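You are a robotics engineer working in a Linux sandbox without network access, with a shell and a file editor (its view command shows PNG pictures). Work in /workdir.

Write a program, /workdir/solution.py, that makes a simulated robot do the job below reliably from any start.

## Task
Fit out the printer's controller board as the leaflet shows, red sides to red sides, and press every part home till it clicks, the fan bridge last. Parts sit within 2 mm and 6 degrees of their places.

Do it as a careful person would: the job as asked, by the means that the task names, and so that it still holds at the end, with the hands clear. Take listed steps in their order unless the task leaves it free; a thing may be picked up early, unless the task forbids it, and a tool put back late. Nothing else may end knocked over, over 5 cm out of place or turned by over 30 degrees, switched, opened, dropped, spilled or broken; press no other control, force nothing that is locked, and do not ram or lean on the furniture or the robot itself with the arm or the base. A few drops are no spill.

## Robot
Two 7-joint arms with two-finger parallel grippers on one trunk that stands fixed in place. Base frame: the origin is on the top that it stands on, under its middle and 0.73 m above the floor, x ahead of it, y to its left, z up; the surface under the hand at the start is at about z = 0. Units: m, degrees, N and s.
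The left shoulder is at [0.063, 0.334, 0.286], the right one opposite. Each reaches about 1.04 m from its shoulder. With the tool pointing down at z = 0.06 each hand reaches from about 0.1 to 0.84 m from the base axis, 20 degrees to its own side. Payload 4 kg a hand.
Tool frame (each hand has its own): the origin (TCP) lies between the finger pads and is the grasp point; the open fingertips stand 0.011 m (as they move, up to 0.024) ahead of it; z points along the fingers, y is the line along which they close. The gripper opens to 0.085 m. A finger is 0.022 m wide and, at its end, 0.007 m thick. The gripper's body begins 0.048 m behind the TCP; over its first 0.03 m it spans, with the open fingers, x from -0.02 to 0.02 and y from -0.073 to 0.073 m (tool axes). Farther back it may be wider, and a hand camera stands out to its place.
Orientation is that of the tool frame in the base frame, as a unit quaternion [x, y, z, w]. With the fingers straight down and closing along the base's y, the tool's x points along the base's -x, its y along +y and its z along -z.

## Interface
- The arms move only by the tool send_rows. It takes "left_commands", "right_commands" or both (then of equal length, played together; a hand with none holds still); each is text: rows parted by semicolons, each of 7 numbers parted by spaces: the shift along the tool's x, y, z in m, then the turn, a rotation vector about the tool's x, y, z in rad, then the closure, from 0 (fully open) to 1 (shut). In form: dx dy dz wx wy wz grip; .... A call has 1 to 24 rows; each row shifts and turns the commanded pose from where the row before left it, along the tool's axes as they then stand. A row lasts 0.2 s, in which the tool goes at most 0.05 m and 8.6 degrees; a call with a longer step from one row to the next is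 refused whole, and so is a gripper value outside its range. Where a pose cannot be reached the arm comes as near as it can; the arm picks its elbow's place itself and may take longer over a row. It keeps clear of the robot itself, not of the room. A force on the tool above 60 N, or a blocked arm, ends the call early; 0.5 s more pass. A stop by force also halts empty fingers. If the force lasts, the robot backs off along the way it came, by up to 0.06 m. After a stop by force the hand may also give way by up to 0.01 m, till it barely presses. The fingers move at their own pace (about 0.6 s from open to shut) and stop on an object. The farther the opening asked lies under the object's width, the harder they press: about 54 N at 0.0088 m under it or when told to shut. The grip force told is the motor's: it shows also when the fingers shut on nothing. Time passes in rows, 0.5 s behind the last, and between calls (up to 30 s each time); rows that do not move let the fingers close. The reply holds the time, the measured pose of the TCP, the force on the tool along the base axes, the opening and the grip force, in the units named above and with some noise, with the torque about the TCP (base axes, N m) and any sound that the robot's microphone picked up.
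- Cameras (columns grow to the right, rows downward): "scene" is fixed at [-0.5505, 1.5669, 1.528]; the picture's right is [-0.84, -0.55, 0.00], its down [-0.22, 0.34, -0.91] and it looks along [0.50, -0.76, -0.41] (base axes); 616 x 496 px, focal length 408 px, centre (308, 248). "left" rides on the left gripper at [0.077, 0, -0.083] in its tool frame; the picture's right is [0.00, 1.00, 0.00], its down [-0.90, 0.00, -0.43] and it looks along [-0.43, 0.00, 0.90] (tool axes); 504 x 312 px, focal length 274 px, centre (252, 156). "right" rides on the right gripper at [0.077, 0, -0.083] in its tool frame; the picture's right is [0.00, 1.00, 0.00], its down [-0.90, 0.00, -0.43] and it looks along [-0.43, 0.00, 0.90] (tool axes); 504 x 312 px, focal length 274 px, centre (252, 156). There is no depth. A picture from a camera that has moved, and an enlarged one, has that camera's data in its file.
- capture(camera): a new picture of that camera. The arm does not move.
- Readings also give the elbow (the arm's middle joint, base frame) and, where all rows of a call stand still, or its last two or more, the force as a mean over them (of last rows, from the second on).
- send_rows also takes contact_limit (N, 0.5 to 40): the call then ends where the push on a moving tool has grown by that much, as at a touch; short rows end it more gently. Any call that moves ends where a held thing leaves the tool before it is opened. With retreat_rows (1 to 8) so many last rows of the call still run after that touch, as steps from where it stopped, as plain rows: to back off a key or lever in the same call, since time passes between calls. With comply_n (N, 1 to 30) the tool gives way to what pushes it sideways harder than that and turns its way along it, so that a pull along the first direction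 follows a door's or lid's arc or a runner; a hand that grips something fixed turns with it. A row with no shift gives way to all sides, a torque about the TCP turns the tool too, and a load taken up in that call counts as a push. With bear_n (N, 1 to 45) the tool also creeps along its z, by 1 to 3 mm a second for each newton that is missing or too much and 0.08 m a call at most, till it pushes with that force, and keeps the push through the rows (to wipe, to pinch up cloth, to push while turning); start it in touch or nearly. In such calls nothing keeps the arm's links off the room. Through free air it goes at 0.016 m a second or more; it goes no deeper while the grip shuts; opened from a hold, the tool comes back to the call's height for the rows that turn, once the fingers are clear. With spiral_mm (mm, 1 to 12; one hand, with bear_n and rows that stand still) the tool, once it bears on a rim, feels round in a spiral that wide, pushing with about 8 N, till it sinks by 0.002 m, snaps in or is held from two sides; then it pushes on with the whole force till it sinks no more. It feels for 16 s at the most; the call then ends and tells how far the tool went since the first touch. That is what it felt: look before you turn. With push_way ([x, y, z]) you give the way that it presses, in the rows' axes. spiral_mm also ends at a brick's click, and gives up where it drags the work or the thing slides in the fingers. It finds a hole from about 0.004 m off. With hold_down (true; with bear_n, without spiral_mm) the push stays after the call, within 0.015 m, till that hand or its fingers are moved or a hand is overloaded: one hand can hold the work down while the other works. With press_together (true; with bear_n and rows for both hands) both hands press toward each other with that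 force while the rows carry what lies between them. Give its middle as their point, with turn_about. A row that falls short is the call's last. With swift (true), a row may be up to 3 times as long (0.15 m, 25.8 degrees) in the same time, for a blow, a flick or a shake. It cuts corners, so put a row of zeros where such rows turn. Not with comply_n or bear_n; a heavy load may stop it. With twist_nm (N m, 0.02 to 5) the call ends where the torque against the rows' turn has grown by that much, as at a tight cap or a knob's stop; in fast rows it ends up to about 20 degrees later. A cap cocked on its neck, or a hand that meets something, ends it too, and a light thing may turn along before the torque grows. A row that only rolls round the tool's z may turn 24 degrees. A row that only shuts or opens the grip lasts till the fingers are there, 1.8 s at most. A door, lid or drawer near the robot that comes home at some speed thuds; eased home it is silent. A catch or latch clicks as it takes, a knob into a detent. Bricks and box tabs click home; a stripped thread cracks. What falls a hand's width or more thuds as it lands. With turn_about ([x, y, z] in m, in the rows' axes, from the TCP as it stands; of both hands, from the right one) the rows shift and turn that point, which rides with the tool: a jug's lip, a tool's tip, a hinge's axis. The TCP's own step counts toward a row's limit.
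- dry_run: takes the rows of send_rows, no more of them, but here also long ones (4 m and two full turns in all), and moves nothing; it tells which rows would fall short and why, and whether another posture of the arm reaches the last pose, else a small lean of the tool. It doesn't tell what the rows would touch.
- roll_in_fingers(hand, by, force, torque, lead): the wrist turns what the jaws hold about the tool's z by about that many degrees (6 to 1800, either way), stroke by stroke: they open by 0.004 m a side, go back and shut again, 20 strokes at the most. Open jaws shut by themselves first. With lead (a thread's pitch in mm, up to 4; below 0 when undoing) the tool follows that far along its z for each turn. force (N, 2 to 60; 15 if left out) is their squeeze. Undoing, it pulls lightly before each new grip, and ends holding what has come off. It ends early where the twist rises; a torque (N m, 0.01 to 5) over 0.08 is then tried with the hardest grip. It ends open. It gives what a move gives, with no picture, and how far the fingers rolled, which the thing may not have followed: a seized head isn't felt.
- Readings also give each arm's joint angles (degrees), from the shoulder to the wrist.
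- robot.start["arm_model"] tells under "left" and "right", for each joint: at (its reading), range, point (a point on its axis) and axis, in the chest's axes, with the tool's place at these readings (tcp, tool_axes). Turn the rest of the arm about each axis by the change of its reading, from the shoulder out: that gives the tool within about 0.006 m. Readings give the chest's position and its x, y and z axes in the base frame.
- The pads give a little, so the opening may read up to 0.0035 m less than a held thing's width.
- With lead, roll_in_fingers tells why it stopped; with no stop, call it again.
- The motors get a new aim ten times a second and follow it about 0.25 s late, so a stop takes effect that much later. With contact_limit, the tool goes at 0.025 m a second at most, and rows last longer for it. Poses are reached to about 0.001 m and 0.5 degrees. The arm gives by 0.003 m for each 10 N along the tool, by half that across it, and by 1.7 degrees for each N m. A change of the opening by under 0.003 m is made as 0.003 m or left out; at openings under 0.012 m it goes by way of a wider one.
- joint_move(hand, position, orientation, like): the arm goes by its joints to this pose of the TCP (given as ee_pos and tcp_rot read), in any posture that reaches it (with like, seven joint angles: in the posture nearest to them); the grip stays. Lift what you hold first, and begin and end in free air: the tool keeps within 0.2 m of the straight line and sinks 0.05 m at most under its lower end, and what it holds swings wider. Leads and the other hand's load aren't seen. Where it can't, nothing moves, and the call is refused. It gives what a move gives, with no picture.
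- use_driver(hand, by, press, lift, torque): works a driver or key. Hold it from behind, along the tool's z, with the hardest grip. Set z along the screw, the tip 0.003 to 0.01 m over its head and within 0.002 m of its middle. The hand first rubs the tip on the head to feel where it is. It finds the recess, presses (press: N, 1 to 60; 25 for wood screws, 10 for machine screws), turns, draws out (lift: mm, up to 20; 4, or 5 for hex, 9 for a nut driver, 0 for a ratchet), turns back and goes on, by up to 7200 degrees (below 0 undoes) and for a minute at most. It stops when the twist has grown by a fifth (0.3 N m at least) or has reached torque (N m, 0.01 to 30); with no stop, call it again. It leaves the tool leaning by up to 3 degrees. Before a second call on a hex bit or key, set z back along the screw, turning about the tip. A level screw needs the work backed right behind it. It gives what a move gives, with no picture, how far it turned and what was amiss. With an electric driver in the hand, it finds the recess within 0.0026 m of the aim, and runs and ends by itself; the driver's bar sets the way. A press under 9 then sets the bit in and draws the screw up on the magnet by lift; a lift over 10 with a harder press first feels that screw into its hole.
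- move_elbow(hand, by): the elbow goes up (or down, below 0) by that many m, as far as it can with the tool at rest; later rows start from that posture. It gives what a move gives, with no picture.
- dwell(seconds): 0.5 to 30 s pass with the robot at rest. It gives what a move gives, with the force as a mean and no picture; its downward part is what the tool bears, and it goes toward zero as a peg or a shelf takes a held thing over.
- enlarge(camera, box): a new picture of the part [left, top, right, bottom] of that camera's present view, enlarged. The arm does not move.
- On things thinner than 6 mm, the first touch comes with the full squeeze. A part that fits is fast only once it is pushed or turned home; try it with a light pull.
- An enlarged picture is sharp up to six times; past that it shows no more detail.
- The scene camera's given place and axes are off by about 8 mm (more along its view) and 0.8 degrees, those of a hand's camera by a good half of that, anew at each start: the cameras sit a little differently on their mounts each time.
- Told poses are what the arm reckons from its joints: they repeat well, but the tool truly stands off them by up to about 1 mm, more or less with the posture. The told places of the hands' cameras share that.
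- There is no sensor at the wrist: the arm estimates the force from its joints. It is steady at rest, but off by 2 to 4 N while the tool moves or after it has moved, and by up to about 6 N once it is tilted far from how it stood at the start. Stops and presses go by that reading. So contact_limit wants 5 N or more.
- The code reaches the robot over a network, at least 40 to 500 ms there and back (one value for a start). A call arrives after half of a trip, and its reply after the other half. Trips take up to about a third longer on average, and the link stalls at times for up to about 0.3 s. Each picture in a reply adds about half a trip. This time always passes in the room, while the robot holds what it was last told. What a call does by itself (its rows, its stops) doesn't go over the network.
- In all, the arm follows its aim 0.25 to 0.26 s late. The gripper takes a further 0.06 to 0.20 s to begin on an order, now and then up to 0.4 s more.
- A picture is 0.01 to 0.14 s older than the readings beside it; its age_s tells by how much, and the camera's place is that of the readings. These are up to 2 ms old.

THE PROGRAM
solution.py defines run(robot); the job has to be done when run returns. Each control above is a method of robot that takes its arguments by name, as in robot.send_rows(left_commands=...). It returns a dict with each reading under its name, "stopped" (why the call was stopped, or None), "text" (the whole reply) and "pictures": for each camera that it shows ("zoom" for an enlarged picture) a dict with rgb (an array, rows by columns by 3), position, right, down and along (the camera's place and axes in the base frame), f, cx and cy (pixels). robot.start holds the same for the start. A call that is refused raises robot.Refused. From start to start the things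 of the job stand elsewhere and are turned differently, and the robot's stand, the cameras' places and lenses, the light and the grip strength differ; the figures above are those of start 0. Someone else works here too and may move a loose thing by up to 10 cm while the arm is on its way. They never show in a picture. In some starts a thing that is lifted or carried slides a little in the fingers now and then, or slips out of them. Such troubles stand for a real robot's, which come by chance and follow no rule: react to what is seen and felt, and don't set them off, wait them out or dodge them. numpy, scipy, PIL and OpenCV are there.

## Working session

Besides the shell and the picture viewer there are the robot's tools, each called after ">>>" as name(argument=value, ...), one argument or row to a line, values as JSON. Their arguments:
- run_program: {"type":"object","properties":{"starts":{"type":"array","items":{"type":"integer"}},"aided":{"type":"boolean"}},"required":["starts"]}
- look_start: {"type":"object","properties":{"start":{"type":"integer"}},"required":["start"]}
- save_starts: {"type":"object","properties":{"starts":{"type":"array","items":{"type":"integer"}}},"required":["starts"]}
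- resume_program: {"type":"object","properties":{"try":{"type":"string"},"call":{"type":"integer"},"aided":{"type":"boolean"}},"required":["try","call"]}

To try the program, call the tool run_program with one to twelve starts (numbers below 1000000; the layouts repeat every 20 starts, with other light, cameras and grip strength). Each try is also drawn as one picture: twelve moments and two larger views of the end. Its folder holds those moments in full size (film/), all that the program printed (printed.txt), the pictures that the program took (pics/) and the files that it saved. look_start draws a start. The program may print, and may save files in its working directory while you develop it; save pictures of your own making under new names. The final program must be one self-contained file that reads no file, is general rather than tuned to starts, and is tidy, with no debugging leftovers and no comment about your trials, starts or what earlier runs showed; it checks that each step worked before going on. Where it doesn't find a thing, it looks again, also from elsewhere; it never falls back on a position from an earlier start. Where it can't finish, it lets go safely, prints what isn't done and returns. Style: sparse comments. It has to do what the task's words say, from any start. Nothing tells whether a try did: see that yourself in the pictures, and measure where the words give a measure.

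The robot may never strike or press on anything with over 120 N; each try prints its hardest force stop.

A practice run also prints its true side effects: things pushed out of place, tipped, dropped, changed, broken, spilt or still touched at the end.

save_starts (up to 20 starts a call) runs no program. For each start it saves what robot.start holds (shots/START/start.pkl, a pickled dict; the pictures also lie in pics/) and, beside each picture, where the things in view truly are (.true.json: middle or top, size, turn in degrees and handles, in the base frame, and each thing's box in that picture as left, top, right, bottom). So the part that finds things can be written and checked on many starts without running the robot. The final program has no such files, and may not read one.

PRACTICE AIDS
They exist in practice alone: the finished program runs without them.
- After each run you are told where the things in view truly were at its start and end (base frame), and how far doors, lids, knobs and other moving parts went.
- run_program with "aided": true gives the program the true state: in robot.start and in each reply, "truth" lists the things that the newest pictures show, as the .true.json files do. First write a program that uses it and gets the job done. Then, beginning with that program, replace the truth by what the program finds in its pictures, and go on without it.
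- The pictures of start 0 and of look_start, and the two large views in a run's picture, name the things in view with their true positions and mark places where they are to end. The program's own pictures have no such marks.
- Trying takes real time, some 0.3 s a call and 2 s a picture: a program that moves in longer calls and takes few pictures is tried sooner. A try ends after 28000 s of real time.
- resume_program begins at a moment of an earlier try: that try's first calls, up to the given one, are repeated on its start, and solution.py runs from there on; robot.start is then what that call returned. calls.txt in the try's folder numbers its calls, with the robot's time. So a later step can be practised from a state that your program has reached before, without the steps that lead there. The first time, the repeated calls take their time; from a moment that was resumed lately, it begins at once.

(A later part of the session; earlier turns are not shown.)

```bash
cd /workdir; cat dev/k_job.py
```

```text
# ---------------------------------------------------------------- handling parts

APPROACH = 0.06
SLIDES = np.array([twist((x * MM, 0, z * MM, 0, np.radians(a), 0)) for x in range(-8, 9) for z in range(-6, 9) for a in range(-24, 25, 4)])
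SMALL_SLIDES = np.array([pose((x * MM, 0, z * MM)) for x, z in ((0, 0), (-1.3, 0), (1.3, 0), (-2.6, 0), (2.6, 0), (0, -1.5), (0, 1.5))])
Plan = collections.namedtuple("Plan", "cost hand grasp seat")


class Hands(Eyes):
    """Picks parts up, hands them over and puts them down."""

    def __init__(self, robot):
        super().__init__(robot)
        self.failures = []

    def reaches(self, hand, part, T, grasp, loaded=False):
        """Postures above a grasp of a part at a pose: drawn back along the fingers, or lifted with the part."""
        goal = T @ grasp.local
        start = shifted(goal, UP * (APPROACH + part.shape.radius / 2)) if loaded else backed(goal, APPROACH)
        gear = self.gear(hand, grasp.opening, (part, grasp) if loaded else None)
        return start, self.choices(hand, start, (goal, grasp.opening), gear, other=False, but=part)

    def takes(self, hand, part, seats, level):
        """Upright grasps above a level with which a hand can put the part in, each with its seat."""
        ground = Ground(self.standing(part), seats[0][:3, 3])
        return [(g, S) for S in seats for grasp in grasps(part, [(S, ground)], 5, above=level) if abs(grasp.local[1, 1]) > 0.9
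                for g in grasp.both_ways() if self.reaches(hand, part, S, g, True)[1]]

    def misgivings(self, hand, goal):
        """The cost of gripping where it has failed before: along the same line, and more with the same hand and pose."""
        alike = [(h, T) for h, T in self.failures if gap(T, goal) < 0.015 and abs(T[:3, 1] @ goal[:3, 1]) > 0.94]
        return sum(3 + 3 * (h == hand and angle(T, goal) < 20) for h, T in alike)

    def plan(self, part, T, seats=()):
        """The best way to pick a part at a pose for one of its seats, if any are given; the plan names a seat if it needs no hand-over."""
        others, waist = self.standing(part), WAIST[part.name] * MM
        here = T, Ground(others, apply(T, part.shape.middle), Thing(part.name, part.shape, T))
        if seats:
            there, givers = Ground(others, seats[0][:3, 3]), [h for h in HANDS if self.takes(OTHER[h], part, seats, waist + 0.7 * MM)]
            ways = [Plan(g.cost, h, g, S) for S in seats for g in grasps(part, [here, (S, there)], 31, above=waist) for h in HANDS]
            ways += [Plan(g.cost + 3, h, g, None) for g in grasps(part, [here], below=waist - 0.7 * MM) for h in givers]
        else:
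            ways = [Plan(g.cost, h, g, None) for g in grasps(part, [here]) for h in HANDS]
        best = Plan(np.inf, None, None, None)
        for cost, hand, grasp, S in sorted(ways, key=lambda w: w.cost):
            for g in grasp.both_ways() if cost < best.cost else ():
                there = [(0,)] if S is None else self.reaches(hand, part, S, g, True)[1]
                here = there and self.reaches(hand, part, T, g)[1]
                if here:
                    total = cost + 0.05 * (here[0][0] + there[0][0]) + (bool(seats) and S is None and g.local[2, 0] > 0)
                    best = min(best, Plan(total + self.misgivings(hand, T @ g.local), hand, g, S), key=lambda p: p.cost)
        return best

    def open_to(self, hand, width):
        if 0.3 * MM < abs(self.opening(hand) - width) < 4 * MM:
            self.set_opening(hand, width + 9 * MM)
        self.set_opening(hand, width)

    def take_hold(self, hand, part, grasp, firmly, feel=0.0):
        """Go the last stretch to a grasp, and by 'feel' farther to find the ground; stop short of what is touched there, and grip."""
        goal = part.pose @ grasp.local
        self.move(hand, backed(goal, 0.018), 0.005, exact=True, contact_limit=8)
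        for _ in range(3):
            touched = self.line(hand, backed(goal, -feel), 0.003, contact_limit=6)
            short = -apply(inv(goal), self.tool(hand)[:3, 3])[2]
            debug("touched", hand, bool(touched), feel, short / MM)
            if touched or short < 1.2 * MM:
                break
        if short > 2.5 * MM:
            raise Trouble(f"something is in the way of the {hand} hand")
        if touched or feel:
            self.line(hand, backed(self.tool(hand), 0.8 * MM + (0 if touched else feel + short)))
        self.set_opening(hand, 0 if firmly else grasp.width - 3 * MM)
        debug("grip", hand, grasp.width, self.opening(hand), self.reply[hand + "_gripper_force"], apply(inv(goal), self.tool(hand)[:3, 3]) * 1000)
        if not self.holds(hand, grasp.width):
            self.set_opening(hand, grasp.opening)
            raise Trouble(f"the {hand} hand did not get hold of the {part.name}")
        grasp.local = grasp.local @ pose(apply(inv(goal), self.tool(hand)[:3, 3]) * [1, 0, 1])

    def let_go(self, hand):
        grasp, self.held[hand] = self.held[hand][1], None
        self.set_opening(hand, max(grasp.opening, grasp.width + 5 * MM))
        self.move(hand, backed(self.tool(hand), 0.03), 0.008)

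    def measure(self, hand, views, wander=0.6):
        """See how the part sits in the fingers, which let it slide and swing only along their pads."""
        part, grasp = self.held[hand]
        shape, others, tool = part.shape, nearby(self.standing(), part.middle, 0.1), self.tool(hand)
        scans = [Scan(view, self.standing(), part.middle) for view in views]
        closing, fits = np.abs(grasp.local[:3, 1]), []
        slid = tool @ SLIDES @ inv(grasp.local)
        likely = slid[np.argsort(-sum(scan.score(shape, slid, 0.3, 100) for scan in scans))[:20:4]]
        for start in [*(tool @ SMALL_SLIDES @ inv(grasp.local)), *likely]:
            T, support = fit_edges(shape, start, views, REACHES[2:], np.r_[1.5 - 0.7 * closing, 1 + 2 * closing], others, wander)
            score = np.mean([scan.score(shape, T[None], 0.3, 400)[0] for scan in scans])
            doubt = min(6 * np.linalg.norm(apply(T, shape.middle) - part.middle) / MM + 3 * angle(T, part.pose), 50)
            fits.append((merit(support, 0.3 * score) - doubt, T, support))
        _, T, support = max(fits, key=lambda f: f[0])
        debug_fit("held", part, T, support, views)
        if support < 0.4:
            raise Trouble(f"the {part.name} is not in the {hand} hand as it should be")
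        part.pose, grasp.local = T, inv(T) @ tool

    def close_up(self, hand, part):
        return self.picture(hand, part.middle, 0.015 + 1.9 * part.shape.radius)

    def pick(self, part, hand, grasp, firmly=False):
        start, postures = self.reaches(hand, part, part.pose, grasp)
        self.failures.append((hand, part.pose @ grasp.local))
        self.open_to(hand, grasp.opening)
        self.travel(hand, start, postures)
        try:
            self.move(hand, backed(part.pose @ grasp.local, 0.035), contact_limit=10)
            view, others = self.close_up(hand, part), nearby(self.standing(part), part.middle, 0.05)
            T, _ = fit_edges(part.shape, part.pose, [view, *part.views], REACHES, (2, 2, 2, 4, 4, 4), others)
            support = fit_edges(part.shape, T, [view], (0.4, 0.3), (0.3, 0.3, 0.3, 1, 1, 1), others)[1]
            debug_fit("pick", part, T, support, [view])
            if support < 0.4 or gap(T, part.pose) > 4 * MM:
                raise Lost(f"the {part.name} has moved")
            part.pose, flat = T, np.ptp(apply(T, part.shape.corners)[:, 2]) < 0.009
            self.take_hold(hand, part, grasp, firmly or part.name == "bridge", 5 * MM * flat)
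        except Trouble:
            self.line(hand, start)
            raise
        self.failures.pop()
        self.held[hand] = part, grasp
        self.move(hand, shifted(self.tool(hand), 0.015 * UP), 0.005)
        self.move(hand, shifted(start, 0.015 * UP))
        self.measure(hand, [self.close_up(hand, part)])

    def meetings(self, giver, held, takes):
        """Ways for both hands to hold a part, low ones first: the giver's posture and pose, the taker's posture, grasp and seat."""
        taker, found = OTHER[giver], []
        for trial in range(2500):
            if len(found) >= 24 or (found and trial > 600):
                break
            take, seat = takes[trial % len(takes)]
            a, b = held.local[:3, 2], take.local[:3, 2]
            across = turn(UP, self.random.normal(0, 30)) @ turn((1, 0, 0), self.random.normal(0, 15)) @ [0, -SIDE[giver], 0]
            roll = self.random.uniform(-180, 180) if a @ b < -0.8 else self.random.normal(0, 25)
            R = turn(across, roll) @ Rotation.align_vectors([across, -UP], [a - b, a + b + 0.01], [np.inf, 1])[0].as_matrix()
            H = pose(self.random.uniform((0.16, -0.2, 0.08), (0.36, 0.2, 0.2 + 0.0003 * min(trial, 800))), R)
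            give = self.choices(giver, H @ held.local, (backed(H @ held.local, 0.08), held.opening), other=False)
            goal, gear = H @ take.local, self.gear(taker, take.opening)
            get = give and self.choices(taker, backed(goal, 0.09), (goal, take.opening), gear, other=False)
            for (c1, q1), (c2, q2) in itertools.product(give[:2], get[:2]):
                if ball_gap(arm_balls(giver, q1, self.gear(giver))[0], arm_balls(taker, q2, gear)[0]) > 0.02:
                    over_board = BOARD.distance(apply(inv(self.board.pose), H[None, :3, 3] * [1, 1, 0]))[0] < 0.04
                    found.append((0.4 * c1 + 0.2 * c2 + 35 * H[2, 3] + 1.5 * over_board, q1, H @ held.local, q2, take, seat))
                    break
        debug("meeting", trial, len(found))
        return [f[1:] for f in sorted(found, key=lambda f: f[0])]

    def hand_over(self, giver, seats):
        taker, (part, held) = OTHER[giver], self.held[giver]
        level = max(held.level + 1.3 * MM, (WAIST[part.name] + 0.7) * MM)
        takes = [(g, S) for g, S in self.takes(taker, part, seats, level) if hands_apart(held, g) > 0]
        if not takes:
            raise Trouble(f"the {part.name} cannot be handed over as it is held")
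        meetings = self.meetings(giver, held, takes)
        while True:
            meeting = self.reach(giver, meetings)
            if not meeting:
                raise Trouble("the hands find no place to meet")
            *_, posture, take, seat = meeting
            self.open_to(taker, take.opening)
            if self.reach(taker, [(posture, backed(part.pose @ take.local, 0.09))]):
                break
            meetings = [m for m in meetings if m is not meeting]
        try:
            self.move(taker, backed(part.pose @ take.local, 0.03))
            self.measure(giver, [self.close_up(h, part) for h in (taker, giver)])
            take.local[2, 3] += max(held.level + 1.2 * MM - take.level, 0)
            self.take_hold(taker, part, take, True)
        except Trouble:
            self.line(taker, backed(self.tool(taker), 0.07))
            raise
        self.held[taker] = part, take
        self.let_go(giver)
        self.move(giver, backed(self.tool(giver), 0.05))
        self.measure(taker, [self.close_up(h, part) for h in (taker, giver)])
        return seat

    def lay_places(self, hand, part, grasp, seats):
        """Poses on free table in which a hand can lay a part down, best those from which it is easy to fit."""
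        shape, others, found = part.shape, self.standing(part), []
        turns = np.concatenate(resting_turns(shape))
        pads = apply(grasp.local, fingers(grasp.opening) + UP * tip_reach(grasp.width))
        lowest = (turns[:, 2] @ shape.corners.T).min(1)
        drop = np.maximum(lowest - (turns[:, 2] @ pads.T).min(1), 0) + 0.5 * MM
        costs = drop / (2 * MM) + np.array([lean(R @ grasp.local[:3, :3]) / 30 for R in turns]) ** 2
        for trial in range(4000):
            if len(found) >= 30:
                break
            i = self.random.choice(np.flatnonzero(costs < costs.min() + 0.5 + trial / 1000))
            T = pose((*self.random.uniform((0.11, -0.35), (0.38, 0.3)) + [0, self.board.pose[1, 3]], drop[i] - lowest[i]), turns[i])
            outline = apply(T, shape.points[::len(shape.points) // 60])
            room = min(t.shape.distance(apply(inv(t.pose), outline)).min() for t in others)
            elsewhere = np.linalg.norm((T - part.pose)[:2, 3]) > shape.radius
            postures = elsewhere and room > 0.035 - 6e-6 * trial and self.reaches(hand, part, T, grasp, True)[1]
            if postures:
                found.append((costs[i] + 0.1 * postures[0][0] + 4 * gap(T, part.pose) - 40 * min(room, 0.06), T))
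        rated = []
        for cost, T in sorted(found, key=lambda f: f[0]):
            if sum(c < 99 for c, _ in rated) < 5:
                rated.append((cost + min(self.plan(part, resting(shape, 0, 0)(T[None].copy())[0], seats).cost, 200), T))
        return [T for _, T in sorted(rated, key=lambda f: f[0])]

    def put_down(self, hand, seats):
        part, grasp = self.held[hand]
        self.park(OTHER[hand])
        ways = [(T, *self.reaches(hand, part, T, grasp, True)) for T in self.lay_places(hand, part, grasp, seats)[:6]]
        reached = self.reach(hand, [(q, start, T) for T, start, postures in ways for _, q in postures[:2]])
        T = reached[2] if reached else resting(part.shape, 0, 0)(part.pose[None].copy())[0]
        debug("lay", part.name, hand, apply(T, part.shape.middle))
        goal = T @ grasp.local
        if self.line(hand, shifted(goal, 0.015 * UP), contact_limit=8) or self.line(hand, goal, 0.003, contact_limit=6):
            self.line(hand, shifted(self.tool(hand), MM * UP))
        part.views = []
        self.let_go(hand)
        self.move(hand, backed(self.tool(hand), 0.04))

    def fingertip_stance(self, part, path, slants=(0,)):
        """A hand, its tool pose and postures, in which the shut fingertips rest on a part and can follow a path over it."""
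        ground, relief, found = Ground(self.standing(part), path[0]), Ground([part], path[0]), []
        for slant, yaw, roll in itertools.product(slants, range(0, 360, 30), range(0, 360, 90)):
            R = turn(UP, yaw) @ self.board.pose[:3, :3] @ turn((0, 1, 0), slant) @ DOWN @ turn(UP, roll)
            rise, least = (-relief.headroom(path[0] + fingers(0) @ R.T, level) for level in (2, -1))
            tight = ground.fit(R, path + least * UP, np.zeros(len(path)))[0].max() if rise < 0.012 and (slant or not roll) else np.inf
            first, last = (backed(pose(p + rise * UP, R), tip_reach(0)) for p in (path[0], path[-1]))
            for hand in HANDS if tight < np.inf else ():
                there, here = (self.choices(hand, backed(T, 0.05), (T, 0), self.gear(hand, 0), False, part) for T in (last, first))
                found += [(tight + slant / self.random.uniform(10, 20) + 0.1 * here[0][0], hand, first, here)] if there and here else []
        return min(found, key=lambda f: f[0])[1:] if found else None

    def fingertips_over(self, hand, T, postures):
        self.set_opening(hand, 0)
        self.travel(hand, backed(T, 0.05), postures)
        self.move(hand, shifted(T, 0.004 * UP), 0.008, exact=True, contact_limit=8)

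    def drag_way(self, part):
        """How to draw a part toward more room: the shift, and the stance to begin with."""
        points, others = apply(part.pose, part.shape.points[::5]), self.standing(part)
        top, ways = np.r_[part.middle[:2], points[:, 2].max()], []

        def room(by):
            return min([0.03] + [shape.distance(apply(inv(T), points + by + 2 * MM * UP)).min() for shape, T in nearby(others, top, 0.1)])

        for azimuth in range(0, 360, 20):
            steps = np.arange(0, 0.041, 0.002)[:, None] * turn(UP, azimuth)[:, 0]
            count = np.argmin([room(by) > min(room(0), MM) - 0.3 * MM for by in steps] + [False])
            for k in {min(count, most) for most in (9, 15, 21)} - {0, 1, 2}:
                cost = min(self.plan(part, shifted(part.pose, steps[k - 1])).cost, 30)
                ways.append((cost + self.random.uniform(0, 2) - 0.1 * k, steps[:k]))
        for (_, steps), ahead in itertools.product(sorted(ways, key=lambda w: w[0])[:12], (0, 0.005, 0.01, 0.015)):
            stance = self.fingertip_stance(part, top + steps + ahead * unit(steps[-1]), (0, 30, 55))
            if stance:
                return steps[-1], *stance
        return None

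    def drag(self, part, by, hand, T, postures):
        debug("drag", part.name, hand, T[:3, 3], lean(T), by)
        self.fingertips_over(hand, T, postures)
        self.line(hand, shifted(T, -0.005 * UP), 0.002, contact_limit=7)
        self.line(hand, shifted(self.tool(hand), by), 0.002, bear_n=6, push_way=(-T[2, :3]).tolist(), contact_limit=15)
        part.pose, part.views = shifted(part.pose, (self.tool(hand) - T)[:3, 3] * [1, 1, 0]), []
        self.move(hand, shifted(self.tool(hand), 0.008 * UP))
        self.move(hand, backed(self.tool(hand), 0.06))
```

```bash
cd /workdir; cat dev/e_edges.py dev/f_colour.py
```

```text
# ---------------------------------------------------------------- pictures and edge fitting

PICTURE, FOCAL = np.array([504.0, 312.0]), 273.9


class View:
    """One picture of a hand's camera, with the fingers that may hide things in it."""

    def __init__(self, arms, hand, picture):
        self.hand, self.mounts, self.rgb, self.f = hand, arms.mount, picture["rgb"], picture["f"]
        self.centre = np.array([picture["cx"], picture["cy"]]) - 0.5
        self.size = np.array(self.rgb.shape[1::-1])
        axes = np.array([picture[k] for k in ("right", "down", "along")]).T
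        self.told = pose(picture["position"], Rotation.from_matrix(axes).as_matrix())
        self.fingers = [(finger_shape(arms.opening(h)), arms.tool(h)) for h in HANDS]
        self.gain, self.nudge = arms.gain[hand], np.zeros(6)
        self.smooth = cv2.GaussianBlur(np.sqrt(self.rgb.astype(np.float32) / 255), (0, 0), 0.9)

    @property
    def pose(self):
        return self.told @ self.mounts[self.hand]

    def project(self, points, camera=None):
        Q = apply(inv(self.pose if camera is None else camera), points)
        return self.f * Q[..., :2] / np.maximum(Q[..., 2:], 0.01) + self.centre

    def rays(self, pixels):
        xy = (np.asarray(pixels) - self.centre) / self.f
        return np.concatenate([xy, np.ones(xy.shape[:-1] + (1,))], -1) @ self.pose[:3, :3].T

    def inside(self, pixels, border):
        return ((pixels >= border) & (pixels <= self.size - 1 - border)).all(-1)

    def hidden(self, points, others=()):
        eye, covered = self.pose[:3, 3], np.zeros(len(points), bool)
        for shape, T in [*self.fingers, *others]:
            covered |= shape.cast(apply(inv(T), eye), (points - eye) @ T[:3, :3]).min(0) < 0.997
        return covered


def find_edges(view, camera, shape, T, reach, others):
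    """Model edge samples, the planes through the camera in which they show, their weights, a pixel's size, and how many are due."""
    index = shape.outline(apply(inv(T), camera[:3, 3]))
    points = apply(T, shape.points[index])
    pixels, scale = view.project(points, camera), view.f / np.maximum(apply(inv(camera), points)[:, 2], 0.01)
    along = view.project(points + 1e-4 * shape.tangents[index] @ T[:3, :3].T, camera) - pixels
    framed = view.inside(pixels, 3) & (np.linalg.norm(along, axis=1) > 0.3e-4 * scale)
    keep = framed & ~view.hidden(points, others)
    due = max(keep.sum(), 0.2 * framed.sum())
    if not keep.any():
        return index[:0], np.zeros((0, 3)), np.zeros(0), 1.0, due
    index, pixels, along, scale = index[keep], pixels[keep], unit(along[keep]), np.median(scale[keep])
    across, span = along[:, ::-1] * [1, -1], int(max(3, np.ceil(2 * reach * scale)))
    steps = np.arange(-span - 1, span + 2)
    grids = [(pixels[:, None] + steps[:, None] * across[:, None] + t * along[:, None]).astype(np.float32) for t in (-1.5, 0, 1.5)]
    profile = sum(cv2.remap(view.smooth, g[..., 0], g[..., 1], cv2.INTER_LINEAR, borderMode=cv2.BORDER_REPLICATE) for g in grids) / 3
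    slope, steps = np.linalg.norm(profile[:, 2:] - profile[:, :-2], axis=2), steps[2:-2]
    peaks = slope[:, 1:-1] * ((slope[:, 1:-1] >= slope[:, :-2]) & (slope[:, 1:-1] >= slope[:, 2:]))
    rows, k = np.arange(len(index)), (np.sqrt(peaks) * np.exp(-0.5 * (steps / (reach * scale + 1)) ** 2)).argmax(1)
    a, b, c = slope[rows, k], slope[rows, k + 1], slope[rows, k + 2]
    offset = steps[k] + np.clip(0.5 * (a - c) / np.minimum(a - 2 * b + c, -1e-6), -0.5, 0.5)
    found = (pixels + offset[:, None] * across - view.centre) / view.f
    planes = unit(np.c_[across, -(across * found).sum(1)])
    return index, planes, np.clip((peaks[rows, k] - 0.015) / 0.07, 0, 1), 1 / scale, due


def fit_edges(shape, T, views, reaches, slack=(3, 3, 3, 15, 15, 15), others=(), wander=0.6, calibrate=False):
    """Refine a pose (slack in mm and degrees); gives it, as the first view has it, and the share of edges borne out."""
    stances = []
    for view in views:
        view.stance = next((i for i, S in enumerate(stances) if np.abs(S - view.told).max() < 0.001), len(stances))
        stances += [view.told] * (view.stance == len(stances))
    # The unknowns, six each: the shape's pose, both camera mounts, and the error of every stance.
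    spread = np.r_[slack, [4, 4, 4, 0.6, 0.6, 0.6] * 2, np.tile(wander * np.repeat([1, 0.2], 3), len(stances))]
    spread = spread.reshape(-1, 6) * np.repeat([MM, np.pi / 180], 3)
    spread[1:4] *= 1 if calibrate else 1e-3
    state, support = np.zeros_like(spread), 0.0
    for view in views if calibrate else ():
        state[3 + view.stance] = view.nudge
    for reach in np.array(reaches) * MM:
        H, g, good, seen = np.diag(spread.ravel() ** -2), (state / spread ** 2).ravel(), 0.0, 1e-9
        S = T @ twist(state[0])
        for view in views:
            blocks = [0, 1 + HANDS.index(view.hand), 3 + view.stance]
            camera = view.pose @ twist(state[blocks[1]] + state[blocks[2]])
            index, planes, weight, pixel, due = find_edges(view, camera, shape, S, reach, others)
            relative, local = inv(camera) @ S, shape.points[index]
            points, normals = apply(relative, local), planes @ relative[:3, :3]
            miss, own = (points * planes).sum(1), -np.c_[planes, np.cross(points, planes)]
            J = np.c_[normals @ twist(state[0])[:3, :3].T, np.cross(local, normals), own, own]
            good, seen = good + weight @ np.exp(-0.5 * (miss / (0.15 * MM + 0.5 * pixel)) ** 2), seen + due
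            weight = weight / (1 + (miss / (0.4 * reach + 0.4 * pixel)) ** 2) / (0.3 * MM + 1.5 * pixel + 0.5 * reach) ** 2
            columns = (6 * np.array(blocks)[:, None] + np.arange(6)).ravel()
            H[np.ix_(columns, columns)] += J.T @ (J * weight[:, None])
            g[columns] += J.T @ (weight * miss)
        state, support = state - np.linalg.solve(H, g).reshape(-1, 6), good / seen
    if calibrate:
        for hand, change in zip(HANDS, state[1:3]):
            views[0].mounts[hand] = views[0].mounts[hand] @ twist(change)
    return T @ twist(state[0]), support


# ---------------------------------------------------------------- finding things by their colours

HUES = {"red": (1, 11), "orange": (26, 8), "gold": (46, 13), "green": (128, 26), "blue": (223, 16), "purple": (277, 22)}
LEVEL = np.array([1, 1, 0, 0, 0, 1])


def ramp(x, zero, one):
    return np.clip((x - zero) / (one - zero), 0, 1)


def table_pixels(rgb):
    pixels = rgb[::2, ::2].reshape(-1, 3) + 1.0
    plain = pixels[(np.ptp(pixels, axis=1) < 0.25 * pixels.max(1)) & (pixels.min(1) > 50) & (pixels.max(1) < 200)]
    return plain if len(plain) > 100 else np.full((1, 3), 150.0)


def white_balance(rgb):
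    plain = table_pixels(rgb)
    return 1 / np.median(plain / plain.mean(1)[:, None], axis=0)


def memberships(rgb):
    """How well each pixel passes for each colour, allowing for glare and shade, and for the bare table."""
    top, low = rgb.max(2), rgb.min(2)
    hue = cv2.cvtColor(rgb, cv2.COLOR_RGB2HSV)[..., 0]
    tint = (top - low) / (top + 25)
    vivid = ramp(tint, 0.09, 0.24)
    plain, dark, bright = 1 - vivid, ramp(top, 60, 25), ramp(low, 185, 220)
    m = {name: vivid * np.exp(-0.5 * (((hue - mean + 180) % 360 - 180) / width) ** 2) for name, (mean, width) in HUES.items()}
    m["navy"] = np.maximum(plain, np.minimum(2 * m["blue"], 1) * ramp(top - low, 135, 95))
    for name in HUES:
        m[name] = np.maximum(np.minimum(1.3 * m[name], 1), plain * np.maximum(0.65 * bright, 0.5 * dark))
    m["white"] = np.maximum(plain * (0.5 * ramp(top, 50, 100) + 0.5 * ramp(top, 150, 200)), ramp(tint, 0.3, 0.2) * ramp(low, 150, 190))
    m["grey"] = plain * (0.5 + 0.5 * ramp(top, 50, 90))
    m["black"] = np.maximum(dark, plain * (0.5 * ramp(top, 230, 170) + 0.5 * ramp(top, 110, 60)))
    m["metal"] = np.maximum(plain, 0.7)
    m["pin"] = np.maximum(m["gold"], 0.9 * plain)
    m["any"] = np.ones_like(top)
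    return np.array([m[name] for name in COLOURS]), plain * (1 - bright) * (1 - 0.5 * dark)


class Scan:
    """What a view, or a window of it round a point, shows beyond the table and the things already known."""

    def __init__(self, view, things=(), point=None, half=0.03):
        self.view, self.eye, self.trust = view, view.pose[:3, 3], 1.0
        low, high, self.cell = np.zeros(2, int), view.size, 0.0016
        scale = view.f / np.linalg.norm(self.eye - (self.eye * [1, 1, 0] if point is None else point))
        if point is not None:
            low, high = (np.clip(view.project(point) + s * half * scale, 0, view.size).astype(int) for s in (-1, 1))
            self.cell = half / 70
        self.step = max(1, int(self.cell * scale + 0.5))
        self.corner, self.size, self.cell = low, (high - low) // self.step, self.step / scale
        high = low + self.size * self.step
        small = cv2.resize(view.rgb[low[1]:high[1], low[0]:high[0]], tuple(self.size), interpolation=cv2.INTER_AREA)
        exposure = 150 / np.median(table_pixels(small)) if point is None else 1
        unclipped = ramp(np.float32(small.min(2, keepdims=True)), 250, 200)
        self.rgb = np.float32(exposure * small * (1 + (view.gain - 1) * unclipped))
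        self.member, self.known = memberships(self.rgb)
        self.rays = np.float32(view.rays((np.indices(self.size).T + 0.5) * self.step + low - 0.5))
        self.depth, self.maps = np.full(small.shape[:2], 9, np.float32), {}
        for shape, T in view.fingers + [(t.shape, t.pose) for t in things]:
            self.add(shape, T)

    def cells(self, pixels):
        return (pixels + 0.5 - self.corner) / self.step

    def add(self, shape, T):
        margin = int(np.ceil(1.1 * MM / self.cell))
        cells = self.cells(self.view.project(apply(T, shape.corners)))
        x0, y0, x1, y1 = np.clip(np.r_[cells.min(0) - margin, cells.max(0) + margin + 1], 0, np.tile(self.size, 2)).astype(int)
        if x0 == x1 or y0 == y1:
            return
        box = np.s_[y0:y1, x0:x1]
        hits = shape.cast(apply(inv(T), self.eye), self.rays[box].reshape(-1, 3) @ T[:3, :3]).reshape(-1, y1 - y0, x1 - x0)
        colours = np.where(np.isfinite(hits.min(0)), np.array([COLOURS.index(c) for c in shape.colours])[hits.argmin(0)], -1)
        for c in np.unique(colours[colours >= 0]):
            near = cv2.dilate(np.uint8(colours == c), np.ones((2 * margin + 1,) * 2))
            self.known[box] = np.maximum(self.known[box], near * self.member[c][box])
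        self.depth[box], self.maps = np.minimum(self.depth[box], hits.min(0)), {}

    def darkness(self):
        """A copy in which what is plain and darker than the table round it passes for every colour."""
        twin, top = copy.copy(self), self.rgb.max(2)
        table = self.member[COLOURS.index("grey")] * ramp(top, 90, 120) * (self.depth == 9)
        shade = top * (cv2.GaussianBlur(table, (0, 0), 25) + 0.01) / (cv2.GaussianBlur(top * table, (0, 0), 25) + 1.5)
        dark = ramp(np.ptp(self.rgb, axis=2) / (top + 25), 0.24, 0.12) * (0.45 + 0.55 * ramp(shade, 0.95, 0.65))
        twin.member, twin.known, twin.depth, twin.maps = np.array([dark] * len(COLOURS)), 0 * top, self.depth.copy(), {}
        return twin

    def surplus(self, hue):
        return np.maximum(self.member[COLOURS.index(hue)] - np.maximum(self.known, self.member[COLOURS.index("orange")]), 0)

    def unexplained(self, point, hue):
        u, v = np.clip(self.cells(self.view.project(point)), 0, self.size - 1).astype(int)
        return cv2.GaussianBlur(self.surplus(hue), (0, 0), 3 * MM / self.cell)[v, u]

    def evidence(self, shape, blur):
        maps, done = self.maps.setdefault(blur, (np.zeros(self.member.shape, np.float32), set()))
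        for c in {COLOURS.index(name) for name in shape.colours} - done:
            maps[c] = cv2.GaussianBlur(self.member[c] - np.maximum(self.known, 0.5), (0, 0), max(0.3, blur * MM / self.cell))
            done.add(c)
        return maps

    def score(self, shape, poses, blur, count):
        """Area (mm2) in which a shape at each pose would explain the picture, less that in which it would not."""
        if len(poses) > 500:
            return np.concatenate([self.score(shape, poses[i:i + 500], blur, count) for i in range(0, len(poses), 500)])
        toward = np.einsum("nji,nj->ni", poses[:, :3, :3], self.eye - poses[:, :3, 3]) - shape.middle
        keys, which = np.unique((toward @ DIRECTIONS.T).argmax(1), return_inverse=True)
        points, colours, area = (np.array(a)[which] for a in zip(*(shape.look(k, count) for k in keys)))
        relative = inv(self.view.pose) @ poses
        Q = points @ relative[:, :3, :3].transpose(0, 2, 1) + relative[:, None, :3, 3]
        cells = self.cells(self.view.f * Q[..., :2] / np.maximum(Q[..., 2:], 0.01) + self.view.centre)
        u, v = (np.clip(cells[..., k], 0, self.size[k] - 1).astype(int) for k in (0, 1))
        seen = (np.abs(cells[..., 0] - u) < 1.5) & (np.abs(cells[..., 1] - v) < 1.5) & (Q[..., 2] < self.depth[v, u] + 0.004)
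        return (self.evidence(shape, blur)[colours, v, u] * seen).sum(1) * area * self.trust


def search(shape, poses, scans, stages, random, free=1, count=100, settle=None):
    """Hill climbing from many poses; stages are (kept, tries, mm, degrees). Gives poses and scores, the best first."""
    def rate(candidates, blur):
        return sum(scan.score(shape, candidates, blur, count) for scan in scans)

    for kept, tries, mm, degrees in stages:
        blur = 1.0 if mm > 1.5 else 0.3
        scores = rate(poses, blur)
        poses = poses[np.argsort(-scores)[:kept]]
        steps = random.normal(size=(len(poses), tries, 6)) * np.repeat([mm * MM, np.radians(degrees)], 3) * free
        steps *= np.linspace(0, 1.3, tries)[:, None] ** 0.5
        moved = np.repeat(poses[:, None], tries, 1)
        middle = moved[..., :3, :3] @ shape.middle + moved[..., :3, 3] + steps[..., :3]
        spins = Rotation.from_rotvec(steps[..., 3:].reshape(-1, 3)).as_matrix().reshape(len(poses), tries, 3, 3)
        moved[..., :3, :3] = spins @ moved[..., :3, :3]
        moved[..., :3, 3] = middle - moved[..., :3, :3] @ shape.middle
        moved = settle(moved.reshape(-1, 4, 4)) if settle else moved.reshape(-1, 4, 4)
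        scores = rate(moved, blur).reshape(len(poses), tries)
        poses, scores = moved[np.arange(len(poses)) * tries + scores.argmax(1)], scores.max(1)
    order = np.argsort(-scores)
    return poses[order], scores[order]
```

```bash
cd /workdir; cat dev/g_find.py; cat dev/stress.txt; cat dev/sm.sh
```

```text
# ---------------------------------------------------------------- finding the things of the job

REACHES = (2, 1.6, 1.2, 1, 0.8, 0.6, 0.45, 0.3)
ANY_TURN = Rotation.random(1500, random_state=1).as_matrix()
SPOT_HUES = {"red": ("blue driver", "gold driver", "red fuse", "relay"), "gold": ("blue driver", "gold driver", "relay", "stick"),
             "green": ("gold driver", "plug"), "blue": ("blue driver", "blue fuse"), "purple": ("blue driver",)}


@functools.cache
def resting_turns(shape):
    """For each broad face of a shape's hull, the turns in which the shape lies on it."""
    hull = ConvexHull(shape.corners)
    corners, normals = shape.corners[hull.simplices], hull.equations[:, :3]
    areas = np.linalg.norm(np.cross(corners[:, 1] - corners[:, 0], corners[:, 2] - corners[:, 0]), axis=1) / 2
    areas, faces = (normals @ normals.T > 0.999) @ areas, []
    for i in np.argsort(-areas):
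        if areas[i] > 10 * MM ** 2 and all(normals[i] @ n < 0.985 for n in faces):
            faces.append(normals[i])
    faces = [n for n in faces if np.abs(n).max() > 0.95]
    return [np.array([turn(UP, yaw) @ Rotation.align_vectors(-UP, n)[0].as_matrix() for yaw in range(0, 360, 12)]) for n in faces]


def placed(turns, local, points):
    """Poses with the given turns that put a point of the shape at the given points."""
    poses = np.tile(np.eye(4), (len(turns), 1, 1))
    poses[:, :3, :3], poses[:, :3, 3] = turns, points - turns @ local
    return poses


def resting(shape, low, high, things=()):
    """A function that brings poses to between two heights over the table or, among the things, the board's or a holder's plate."""
    corners = shape.corners[ConvexHull(shape.corners).vertices]

    def settle(poses):
        points, floor = corners @ poses[:, :3, :3].transpose(0, 2, 1) + poses[:, None, :3, 3], 0
        for top, T in [(t.shape.hi[0], t.pose) for t in things if t.name in ("board", "holder")]:
            floor = floor + top[2] * (np.abs(apply(inv(T), points)) < top - 2 * MM)[..., :2].all(2)
        lowest = (points[..., 2] - floor).min(1)
        poses[:, 2, 3] += np.clip(lowest, low, high) - lowest
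        return poses
    return settle


def showing(views, point, radius):
    """The views in which a point is well inside and not behind a finger."""
    inside = [v for v in views if v.inside(v.project(point), radius * v.f / np.linalg.norm(point - v.pose[:3, 3]))]
    return [v for v in inside if not v.hidden(point[None])[0]]


def guesses(shape, point, hue, scans, things, random):
    """Poses, lying on a face or at any slant, in which a shape would explain a coloured spot and what is round it."""
    tinted = np.array([c == hue or (c, hue) == ("pin", "gold") for c in shape.colours])
    local = np.average((shape.lo + shape.hi)[tinted] / 2, 0, np.prod(shape.hi - shape.lo, 1)[tinted]) if tinted.any() else shape.middle
    settle, found = resting(shape, -0.0005, 0.025, things), []
    for turns in resting_turns(shape):
        seeds = placed(np.tile(turns, (12, 1, 1)), local, point + random.normal(0, 0.003, (12 * len(turns), 3)))
        seeds[::2] = resting(shape, 0, 0, things)(seeds[::2])
        stages = [(12, 12, 2.5, 7), (5, 20, 1.6, 4), (3, 24, 0.7, 3)]
        poses, scores = search(shape, settle(seeds), scans, stages, random, LEVEL + [0, 0, 1, 0, 0, 0], settle=settle)
        found += zip(scores[:2], poses)
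    seeds = placed(ANY_TURN, local, point + random.normal(0, 0.002, (len(ANY_TURN), 3)))
    stages = [(50, 12, 3, 14), (24, 20, 2, 9), (12, 24, 1.2, 5), (8, 24, 0.6, 3)]
    poses, scores = search(shape, settle(seeds), scans, stages, random, settle=settle)
    return sorted(found + list(zip(scores[:4], poses)), key=lambda f: -f[0])


def refine(shape, poses, scans, others):
    """Edge fit from several poses; gives the best pose, its edge support and its colour score for each view."""
    results = []
    for T in poses:
        T, support = fit_edges(shape, T, [s.view for s in scans], REACHES, others=others)
        results.append((T, support, sum(s.score(shape, T[None], 0.3, 400)[0] for s in scans) / sum(s.trust for s in scans)))
    return max(results, key=lambda r: merit(*r[1:]))


def merit(support, score):
    return 300 * support + score


def nearby(things, point, reach=0.03):
    return [(t.shape, t.pose) for t in things if t.shape.distance(apply(inv(t.pose), point[None]))[0] < reach]


def identify(names, point, hue, scans, things, random):
    """The part, of those named, that is best seen at a spot: name, pose, edge support, colour score."""
    tries = {name: guesses(SHAPES[name], point, hue, scans, things, random) for name in names}
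    best, results = max(found[0][0] for found in tries.values()), []
    for name, found in tries.items():
        poses = [T for score, T in found[:8] if score > best - 0.25 * abs(best) - 30 * len(scans)]
        if poses:
            results.append((name, *refine(SHAPES[name], poses, scans, nearby(things, point))))
    return max(results, key=lambda r: merit(*r[2:]))


def bench_grid(board, z):
    x, y = np.meshgrid(np.arange(-0.085, 0.58, 0.002), board.pose[1, 3] + np.arange(-0.66, 0.415, 0.002), indexing="ij")
    return np.dstack([x, y, np.full_like(x, z)])


def from_above(scan, image, grid):
    pixels = (scan.cells(scan.view.project(grid)) - 0.5).astype(np.float32)
    return cv2.remap(image.astype(np.float32), pixels[..., 0], pixels[..., 1], cv2.INTER_LINEAR)


def find_spots(scans, board):
    """Coloured spots that the known things do not explain, as (point, hue); the strongest first."""
    grids, heat = np.array([bench_grid(board, z) for z in (0.005, 0.013, 0.021, 0.032)]), 0
    for scan in scans:
        extra = [scan.surplus(hue) for hue in SPOT_HUES]
        heat = heat + np.array([[cv2.GaussianBlur(from_above(scan, image, grid), (0, 0), 1.5) for grid in grids] for image in extra]) ** 2
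    spots = []
    while len(spots) < 40 and heat.max() > 0.12:
        k, *cell = np.unravel_index(heat.argmax(), heat.shape)
        spots.append((grids[tuple(cell)], list(SPOT_HUES)[k]))
        heat[k] *= np.linalg.norm(grids[0, ..., :2] - spots[-1][0][:2], axis=2) > 0.014
    return spots


def find_parts(spots, zooms, things, random, lenient):
    """The parts that explain the spots, given the enlargements taken at each stance; the surest first."""
    found = []
    for point, hue in spots:
        known = things + [t for _, t in found]
        groups = [showing(z, point, 0.012) for z in zooms]
        views = [min(some, key=lambda v: np.abs(v.project(point) / v.size - 0.5).max()) for some in groups if some]
        scans = [Scan(view, known, point) for view in views]
        left = [scan.unexplained(point, hue) for scan in scans]
        if sum(left) < 0.25:
            continue
        for scan, share in zip(scans, left):
            scan.trust = np.clip(1.5 * share / max(left), 0.1, 1)
        name, T, support, score = identify(SPOT_HUES[hue], point, hue, scans, known, random)
        debug("spot", point, hue, np.round(left, 2), name, support, score)
        part = Thing(name, SHAPES[name], T)
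        sure = support > (0.5 if score > 12 else 0.7) and merit(support, score) > 190
        if (sure or lenient and support > 0.55 and merit(support, score) > 165) and not nearby(things, part.middle, 0):
            found.append((merit(support, score), part))
    return [thing for _, thing in sorted(found, key=lambda f: -f[0])]


def level_poses(xs, ys, yaws):
    return np.array([pose((x, y, 0), R) for R in [turn(UP, yaw) for yaw in yaws] for x in xs for y in ys])


def find_board(view, random):
    seeds = level_poses(np.arange(0.14, 0.42, 0.008), np.arange(-0.3, 0.5, 0.008), (-100, -90, -80))
    poses, scores = search(BOARD, seeds, [Scan(view)], [(40, 20, 4, 4), (10, 30, 2, 2), (4, 30, 1, 1)], random, LEVEL, 300)
    debug("board", poses[0][:3, 3], scores[0])
    return Thing("board", BOARD, poses[0]) if scores[0] > 500 else None


def calibrate(board, views, random):
    """Find the board's pose together with the way each camera sits on its hand."""
    for view in views:
        seeds = np.array([shifted(board.pose, (x * MM, y * MM, 0)) for x in range(-22, 23, 2) for y in range(-22, 23, 2)])
        T = search(BOARD, seeds, [Scan(view)], [(6, 20, 2, 1), (3, 24, 1, 0.5), (2, 24, 0.5, 0.2)], random, LEVEL, 1200)[0][0]
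        view.nudge = untwist(inv(view.pose) @ board.pose @ inv(T) @ view.pose)
    reaches = 2, 2, 1.5, 1.5, 1, 1, 1, 0.7, 0.7, 0.5, 0.5, 0.4, 0.3, 0.3
    board.pose, support = fit_edges(BOARD, board.pose, views, reaches, (20, 20, 0.5, 0.1, 0.1, 5), wander=0.4, calibrate=True)
    return support


def find_leaflet(views, board):
    """Its foot is a long step from table to paper behind the board; its ends are steps along its leaning face."""
    def steps(T, along, across, axis):
        grid, total = apply(T, along[:, None] + across), 0
        for view, level in zip(views, levels):
            image = cv2.remap(level, np.float32(view.project(grid)), None, cv2.INTER_LINEAR)
            image[(image == 0) | view.hidden(grid.reshape(-1, 3)).reshape(image.shape)] = np.nan
            rise = np.nan_to_num(image[4:] - image[:-4])
            total = total + np.clip(rise, -0.3, 0.3).mean(1)
        return along[2:-2, axis], cv2.blur(total, (1, 3)).ravel()

    tries, levels = [], [np.log(view.rgb.max(2) + np.float32(20)) for view in views]
    for yaw in range(-8, 9, 2):
        T = pose(board.pose[:3, 3], turn(UP, yaw))
        x, rise = steps(T, np.arange(0.09, 0.28, 0.002)[:, None] * [1, 0, 0], np.arange(-0.17, 0.17, 0.005)[:, None] * [0, 1, 0], 0)
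        tries.append((rise.max(), T @ pose((x[rise.argmax()], 0, 0), turn((0, 1, 0), 20))))
    T = max(tries, key=lambda t: t[0])[1]
    y, rise = steps(T, np.arange(-0.31, 0.31, 0.002)[:, None] * [0, 1, 0], np.arange(0.005, 0.08, 0.004)[:, None] * UP, 1)
    return Thing("leaflet", LEAFLET, shifted(T @ pose((0, y[(rise[:-210] - rise[210:]).argmax()] + 0.21, 0)), (-0.003, 0, 0)))


def find_holders(scans, board, random):
    holders = []
    seeds = level_poses(np.arange(0.05, 0.42, 0.025), board.pose[1, 3] + np.arange(-0.4, 0.401, 0.025), range(0, 180, 20))
    for _ in HOLDERS:
        poses, scores = search(HOLDERS[0], seeds, scans, [(20, 20, 10, 8), (6, 30, 4, 4), (3, 30, 1.5, 1.5)], random, LEVEL, 200)
        debug("holder", scores[0], poses[0][:3, 3])
        if scores[0] < 2000:
            break
        near = [s.view for s in scans]
        fits = [(*fit_edges(shape, poses[0] @ pose(R=turn(UP, yaw)), near, (4, 3, 2, 1.5, 1, 0.7), (5, 5, 0.1, 0.1, 0.1, 5)), shape)
                for shape in HOLDERS for yaw in (0, 180)]
        T, _, shape = max(fits, key=lambda f: f[1])
        holders.append(Thing("holder", shape, T))
        for scan in scans:
            scan.add(shape, T)
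    return holders


def fan_guesses(scans, board):
    """Groups of poses for an upright bridge, whose fan is a dark ring between a lighter hub and a lighter frame."""
    grid, r = bench_grid(board, 0.043), np.hypot(*np.indices((25, 25)) - 12) * 2
    zones = [np.float32(zone / zone.sum()) for zone in ((r > 10) & (r < 17), r < 6.5, (r > 19.5) & (r < 24))]
    heat = 0
    for scan in scans:
        level = np.log(scan.rgb.max(2) + 20)
        unhidden = scan.depth > (0.045 - scan.eye[2]) / np.minimum(scan.rays[..., 2], -0.01)
        valid = cv2.erode(from_above(scan, unhidden, grid), np.uint8(r < 20)) > 0.9
        image = from_above(scan, level, grid)
        ring, hub, rim = (cv2.filter2D(image, -1, zone) for zone in zones)
        spread = np.sqrt(np.maximum(cv2.filter2D(image ** 2, -1, zones[0]) - ring ** 2, 0))
        heat = heat + valid * np.maximum(np.minimum(hub, rim) - ring - 0.4 * spread, 0)
    heat = cv2.GaussianBlur(heat, (0, 0), 0.8)
    for _ in range(3):
        point = grid[np.unravel_index(heat.argmax(), heat.shape)]
        yield level_poses(point[:1], point[1:2], range(0, 180, 8))
        heat = heat * (np.linalg.norm(grid - point, axis=2) > 0.02)


def dark_guesses(scans, board, random):
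    """Groups of poses, any way up, in which the bridge would explain what is darker than the table round it."""
    shape, scans = SHAPES["bridge"], [scan.darkness() for scan in scans]
    settle = resting(shape, 0, 0.04)
    for _ in range(3):
        angles = np.c_[90 * random.integers(4, size=20000) + random.normal(0, 10, 20000), random.uniform(0, 180, 20000)]
        points = random.uniform((0.05, -0.3, 0.02), (0.45, 0.3, 0.05), (len(angles), 3)) + [0, board.pose[1, 3], 0]
        seeds = placed(Rotation.from_euler("xz", angles, degrees=True).as_matrix(), shape.middle, points)
        T = search(shape, seeds, scans, [(80, 20, 8, 10), (30, 30, 5, 8), (10, 40, 3, 4)], random, settle=settle)[0][0]
        rolled = placed(np.array([T[:3, :3] @ turn((1, 0, 0), a) for a in range(0, 360, 12)]), shape.middle, apply(T, shape.middle))
        yield [search(shape, S[None], scans, [(1, 60, 5, 2), (1, 60, 3, 2), (1, 60, 1.5, 1)], random, settle=settle)[0][0] for S in rolled]
        for scan in scans:
            scan.add(shape, T)


def find_bridge(scans, things, board, random):
    shape, best = SHAPES["bridge"], (None, 0.0)
    for seeds in itertools.chain(fan_guesses(scans, board), dark_guesses(scans, board, random)):
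        point = apply(seeds[0], shape.middle)
        views, others = showing([s.view for s in scans], point, 0.015), nearby(things, point, 0.1)
        tries = [fit_edges(shape, T, views, (5, 4, 3, 2, 1.5, 1), (5, 5, 5, 8, 4, 8)) for T in seeds]
        for T, _ in sorted(tries, key=lambda t: -t[1])[:2]:
            best = max(best, fit_edges(shape, T, views, (3,) + REACHES, (3, 3, 3, 5, 5, 5), others), key=lambda b: b[1])
        debug("bridge", best[1], point, max(t[1] for t in tries))
        if best[1] > 0.6:
            break
    if best[1] < 0.45:
        return []
    for scan in scans:
        scan.add(shape, best[0])
    return [Thing("bridge", shape, best[0])]

_swing = Arms.swing
_dropped = set()
def _clumsy(self, hand, q, goal=None, splits=4):
    ok = _swing(self, hand, q, goal, splits)
    if ok and self.held[hand] and len(self.done) not in _dropped and np.random.random() < 0.3:
        _dropped.add(len(self.done))
        part, grasp = self.held[hand]
        debug("DROP", part.name, part.middle)
        self.set_opening(hand, grasp.width + 0.012)
        self.rest()
        raise Trouble("dropped on purpose")
    return ok
Arms.swing = _clumsy
#!/bin/bash
python3 /workdir/dev/lg.py "$@" | grep -v keyed | sed 's/head pan, tilt: \[[^]]*\]//' | grep -vE "reply (send_rows|joint_move|dwell) \{[^}]*\} *$" | grep -vE "seated|: contact$|touched|179\.|held thing left the tool$" | cut -c1-${W:-190}
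```

```bash
cd /workdir; grep -nE 'TROUBLE|BUG|DROP' runs/034_start42/log.txt | cut -c1-200 | head -70; grep -n -i 'force' runs/034_start42/calls.txt | head
```

```text
24:[139 292s] DROP blue driver [ 0.285 -0.062  0.126]
27:[141 294s] TROUBLE dropped on purpose
93:[352 724s] DROP blue driver [0.353 0.284 0.095]
94:[354 727s] TROUBLE dropped on purpose
161:[702 1263s] TROUBLE no blue driver is to be seen
181:[893 1636s] TROUBLE the blue driver is not where it was
198:[1065 1862s] TROUBLE no blue driver is to be seen
215:[1254 2135s] TROUBLE no blue driver is to be seen
238:[1420 2415s] TROUBLE the bridge has moved
259:[1499 2530s] TROUBLE no blue driver is to be seen
277:[1669 2755s] TROUBLE no blue driver is to be seen
306:[2024 3319s] TROUBLE no blue driver is to be seen
326:[2103 3448s] TROUBLE no blue driver is to be seen
355:[2331 3830s] TROUBLE the left hand did not get hold of the gold driver
372:[2386 3973s] DROP gold driver [0.352 0.036 0.1  ]
373:[2388 3976s] TROUBLE dropped on purpose
449:[2736 4570s] TROUBLE the left hand did not get hold of the red fuse
459:[2773 4653s] DROP red fuse [ 0.343 -0.177  0.136]
462:[2775 4656s] TROUBLE dropped on purpose
497:[2912 4940s] TROUBLE the left hand did not get hold of the red fuse
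573:[3104 5343s] DROP blue fuse [0.375 0.13  0.07 ]
574:[3106 5346s] TROUBLE dropped on purpose
646:[3318 5792s] DROP relay [ 0.281 -0.14   0.079]
647:[3320 5794s] TROUBLE dropped on purpose
676:[3418 6008s] TROUBLE the left arm was stopped: stopped (left hand): the held thing left the tool; the commanded pose is now the measured one
774:[3852 6771s] DROP plug [0.354 0.135 0.186]
777:[3854 6774s] TROUBLE dropped on purpose
806:[3962 7026s] TROUBLE the left arm was stopped: stopped (left hand): the held thing left the tool; the commanded pose is now the measured one
865:[4129 7394s] DROP stick [0.232 0.119 0.103]
866:[4131 7397s] TROUBLE dropped on purpose
924:[4337 7813s] TROUBLE no blue driver is to be seen
952:[4506 8063s] TROUBLE no blue driver is to be seen
973:[4585 8302s] DROP bridge [ 0.362 -0.155  0.121]
976:[4587 8305s] TROUBLE dropped on purpose
1009:[4755 8563s] TROUBLE no blue driver is to be seen
1052:[4933 8814s] TROUBLE no blue driver is to be seen
1096:[5069 9105s] TROUBLE no blue driver is to be seen
1117:[5129 9266s] TROUBLE no blue driver is to be seen
1153:[5317 9537s] TROUBLE no blue driver is to be seen
1196:[5514 9860s] TROUBLE the blue driver is not where it was
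1217:[5566 9986s] TROUBLE no blue driver is to be seen
1237:[5622 10138s] TROUBLE no blue driver is to be seen
```

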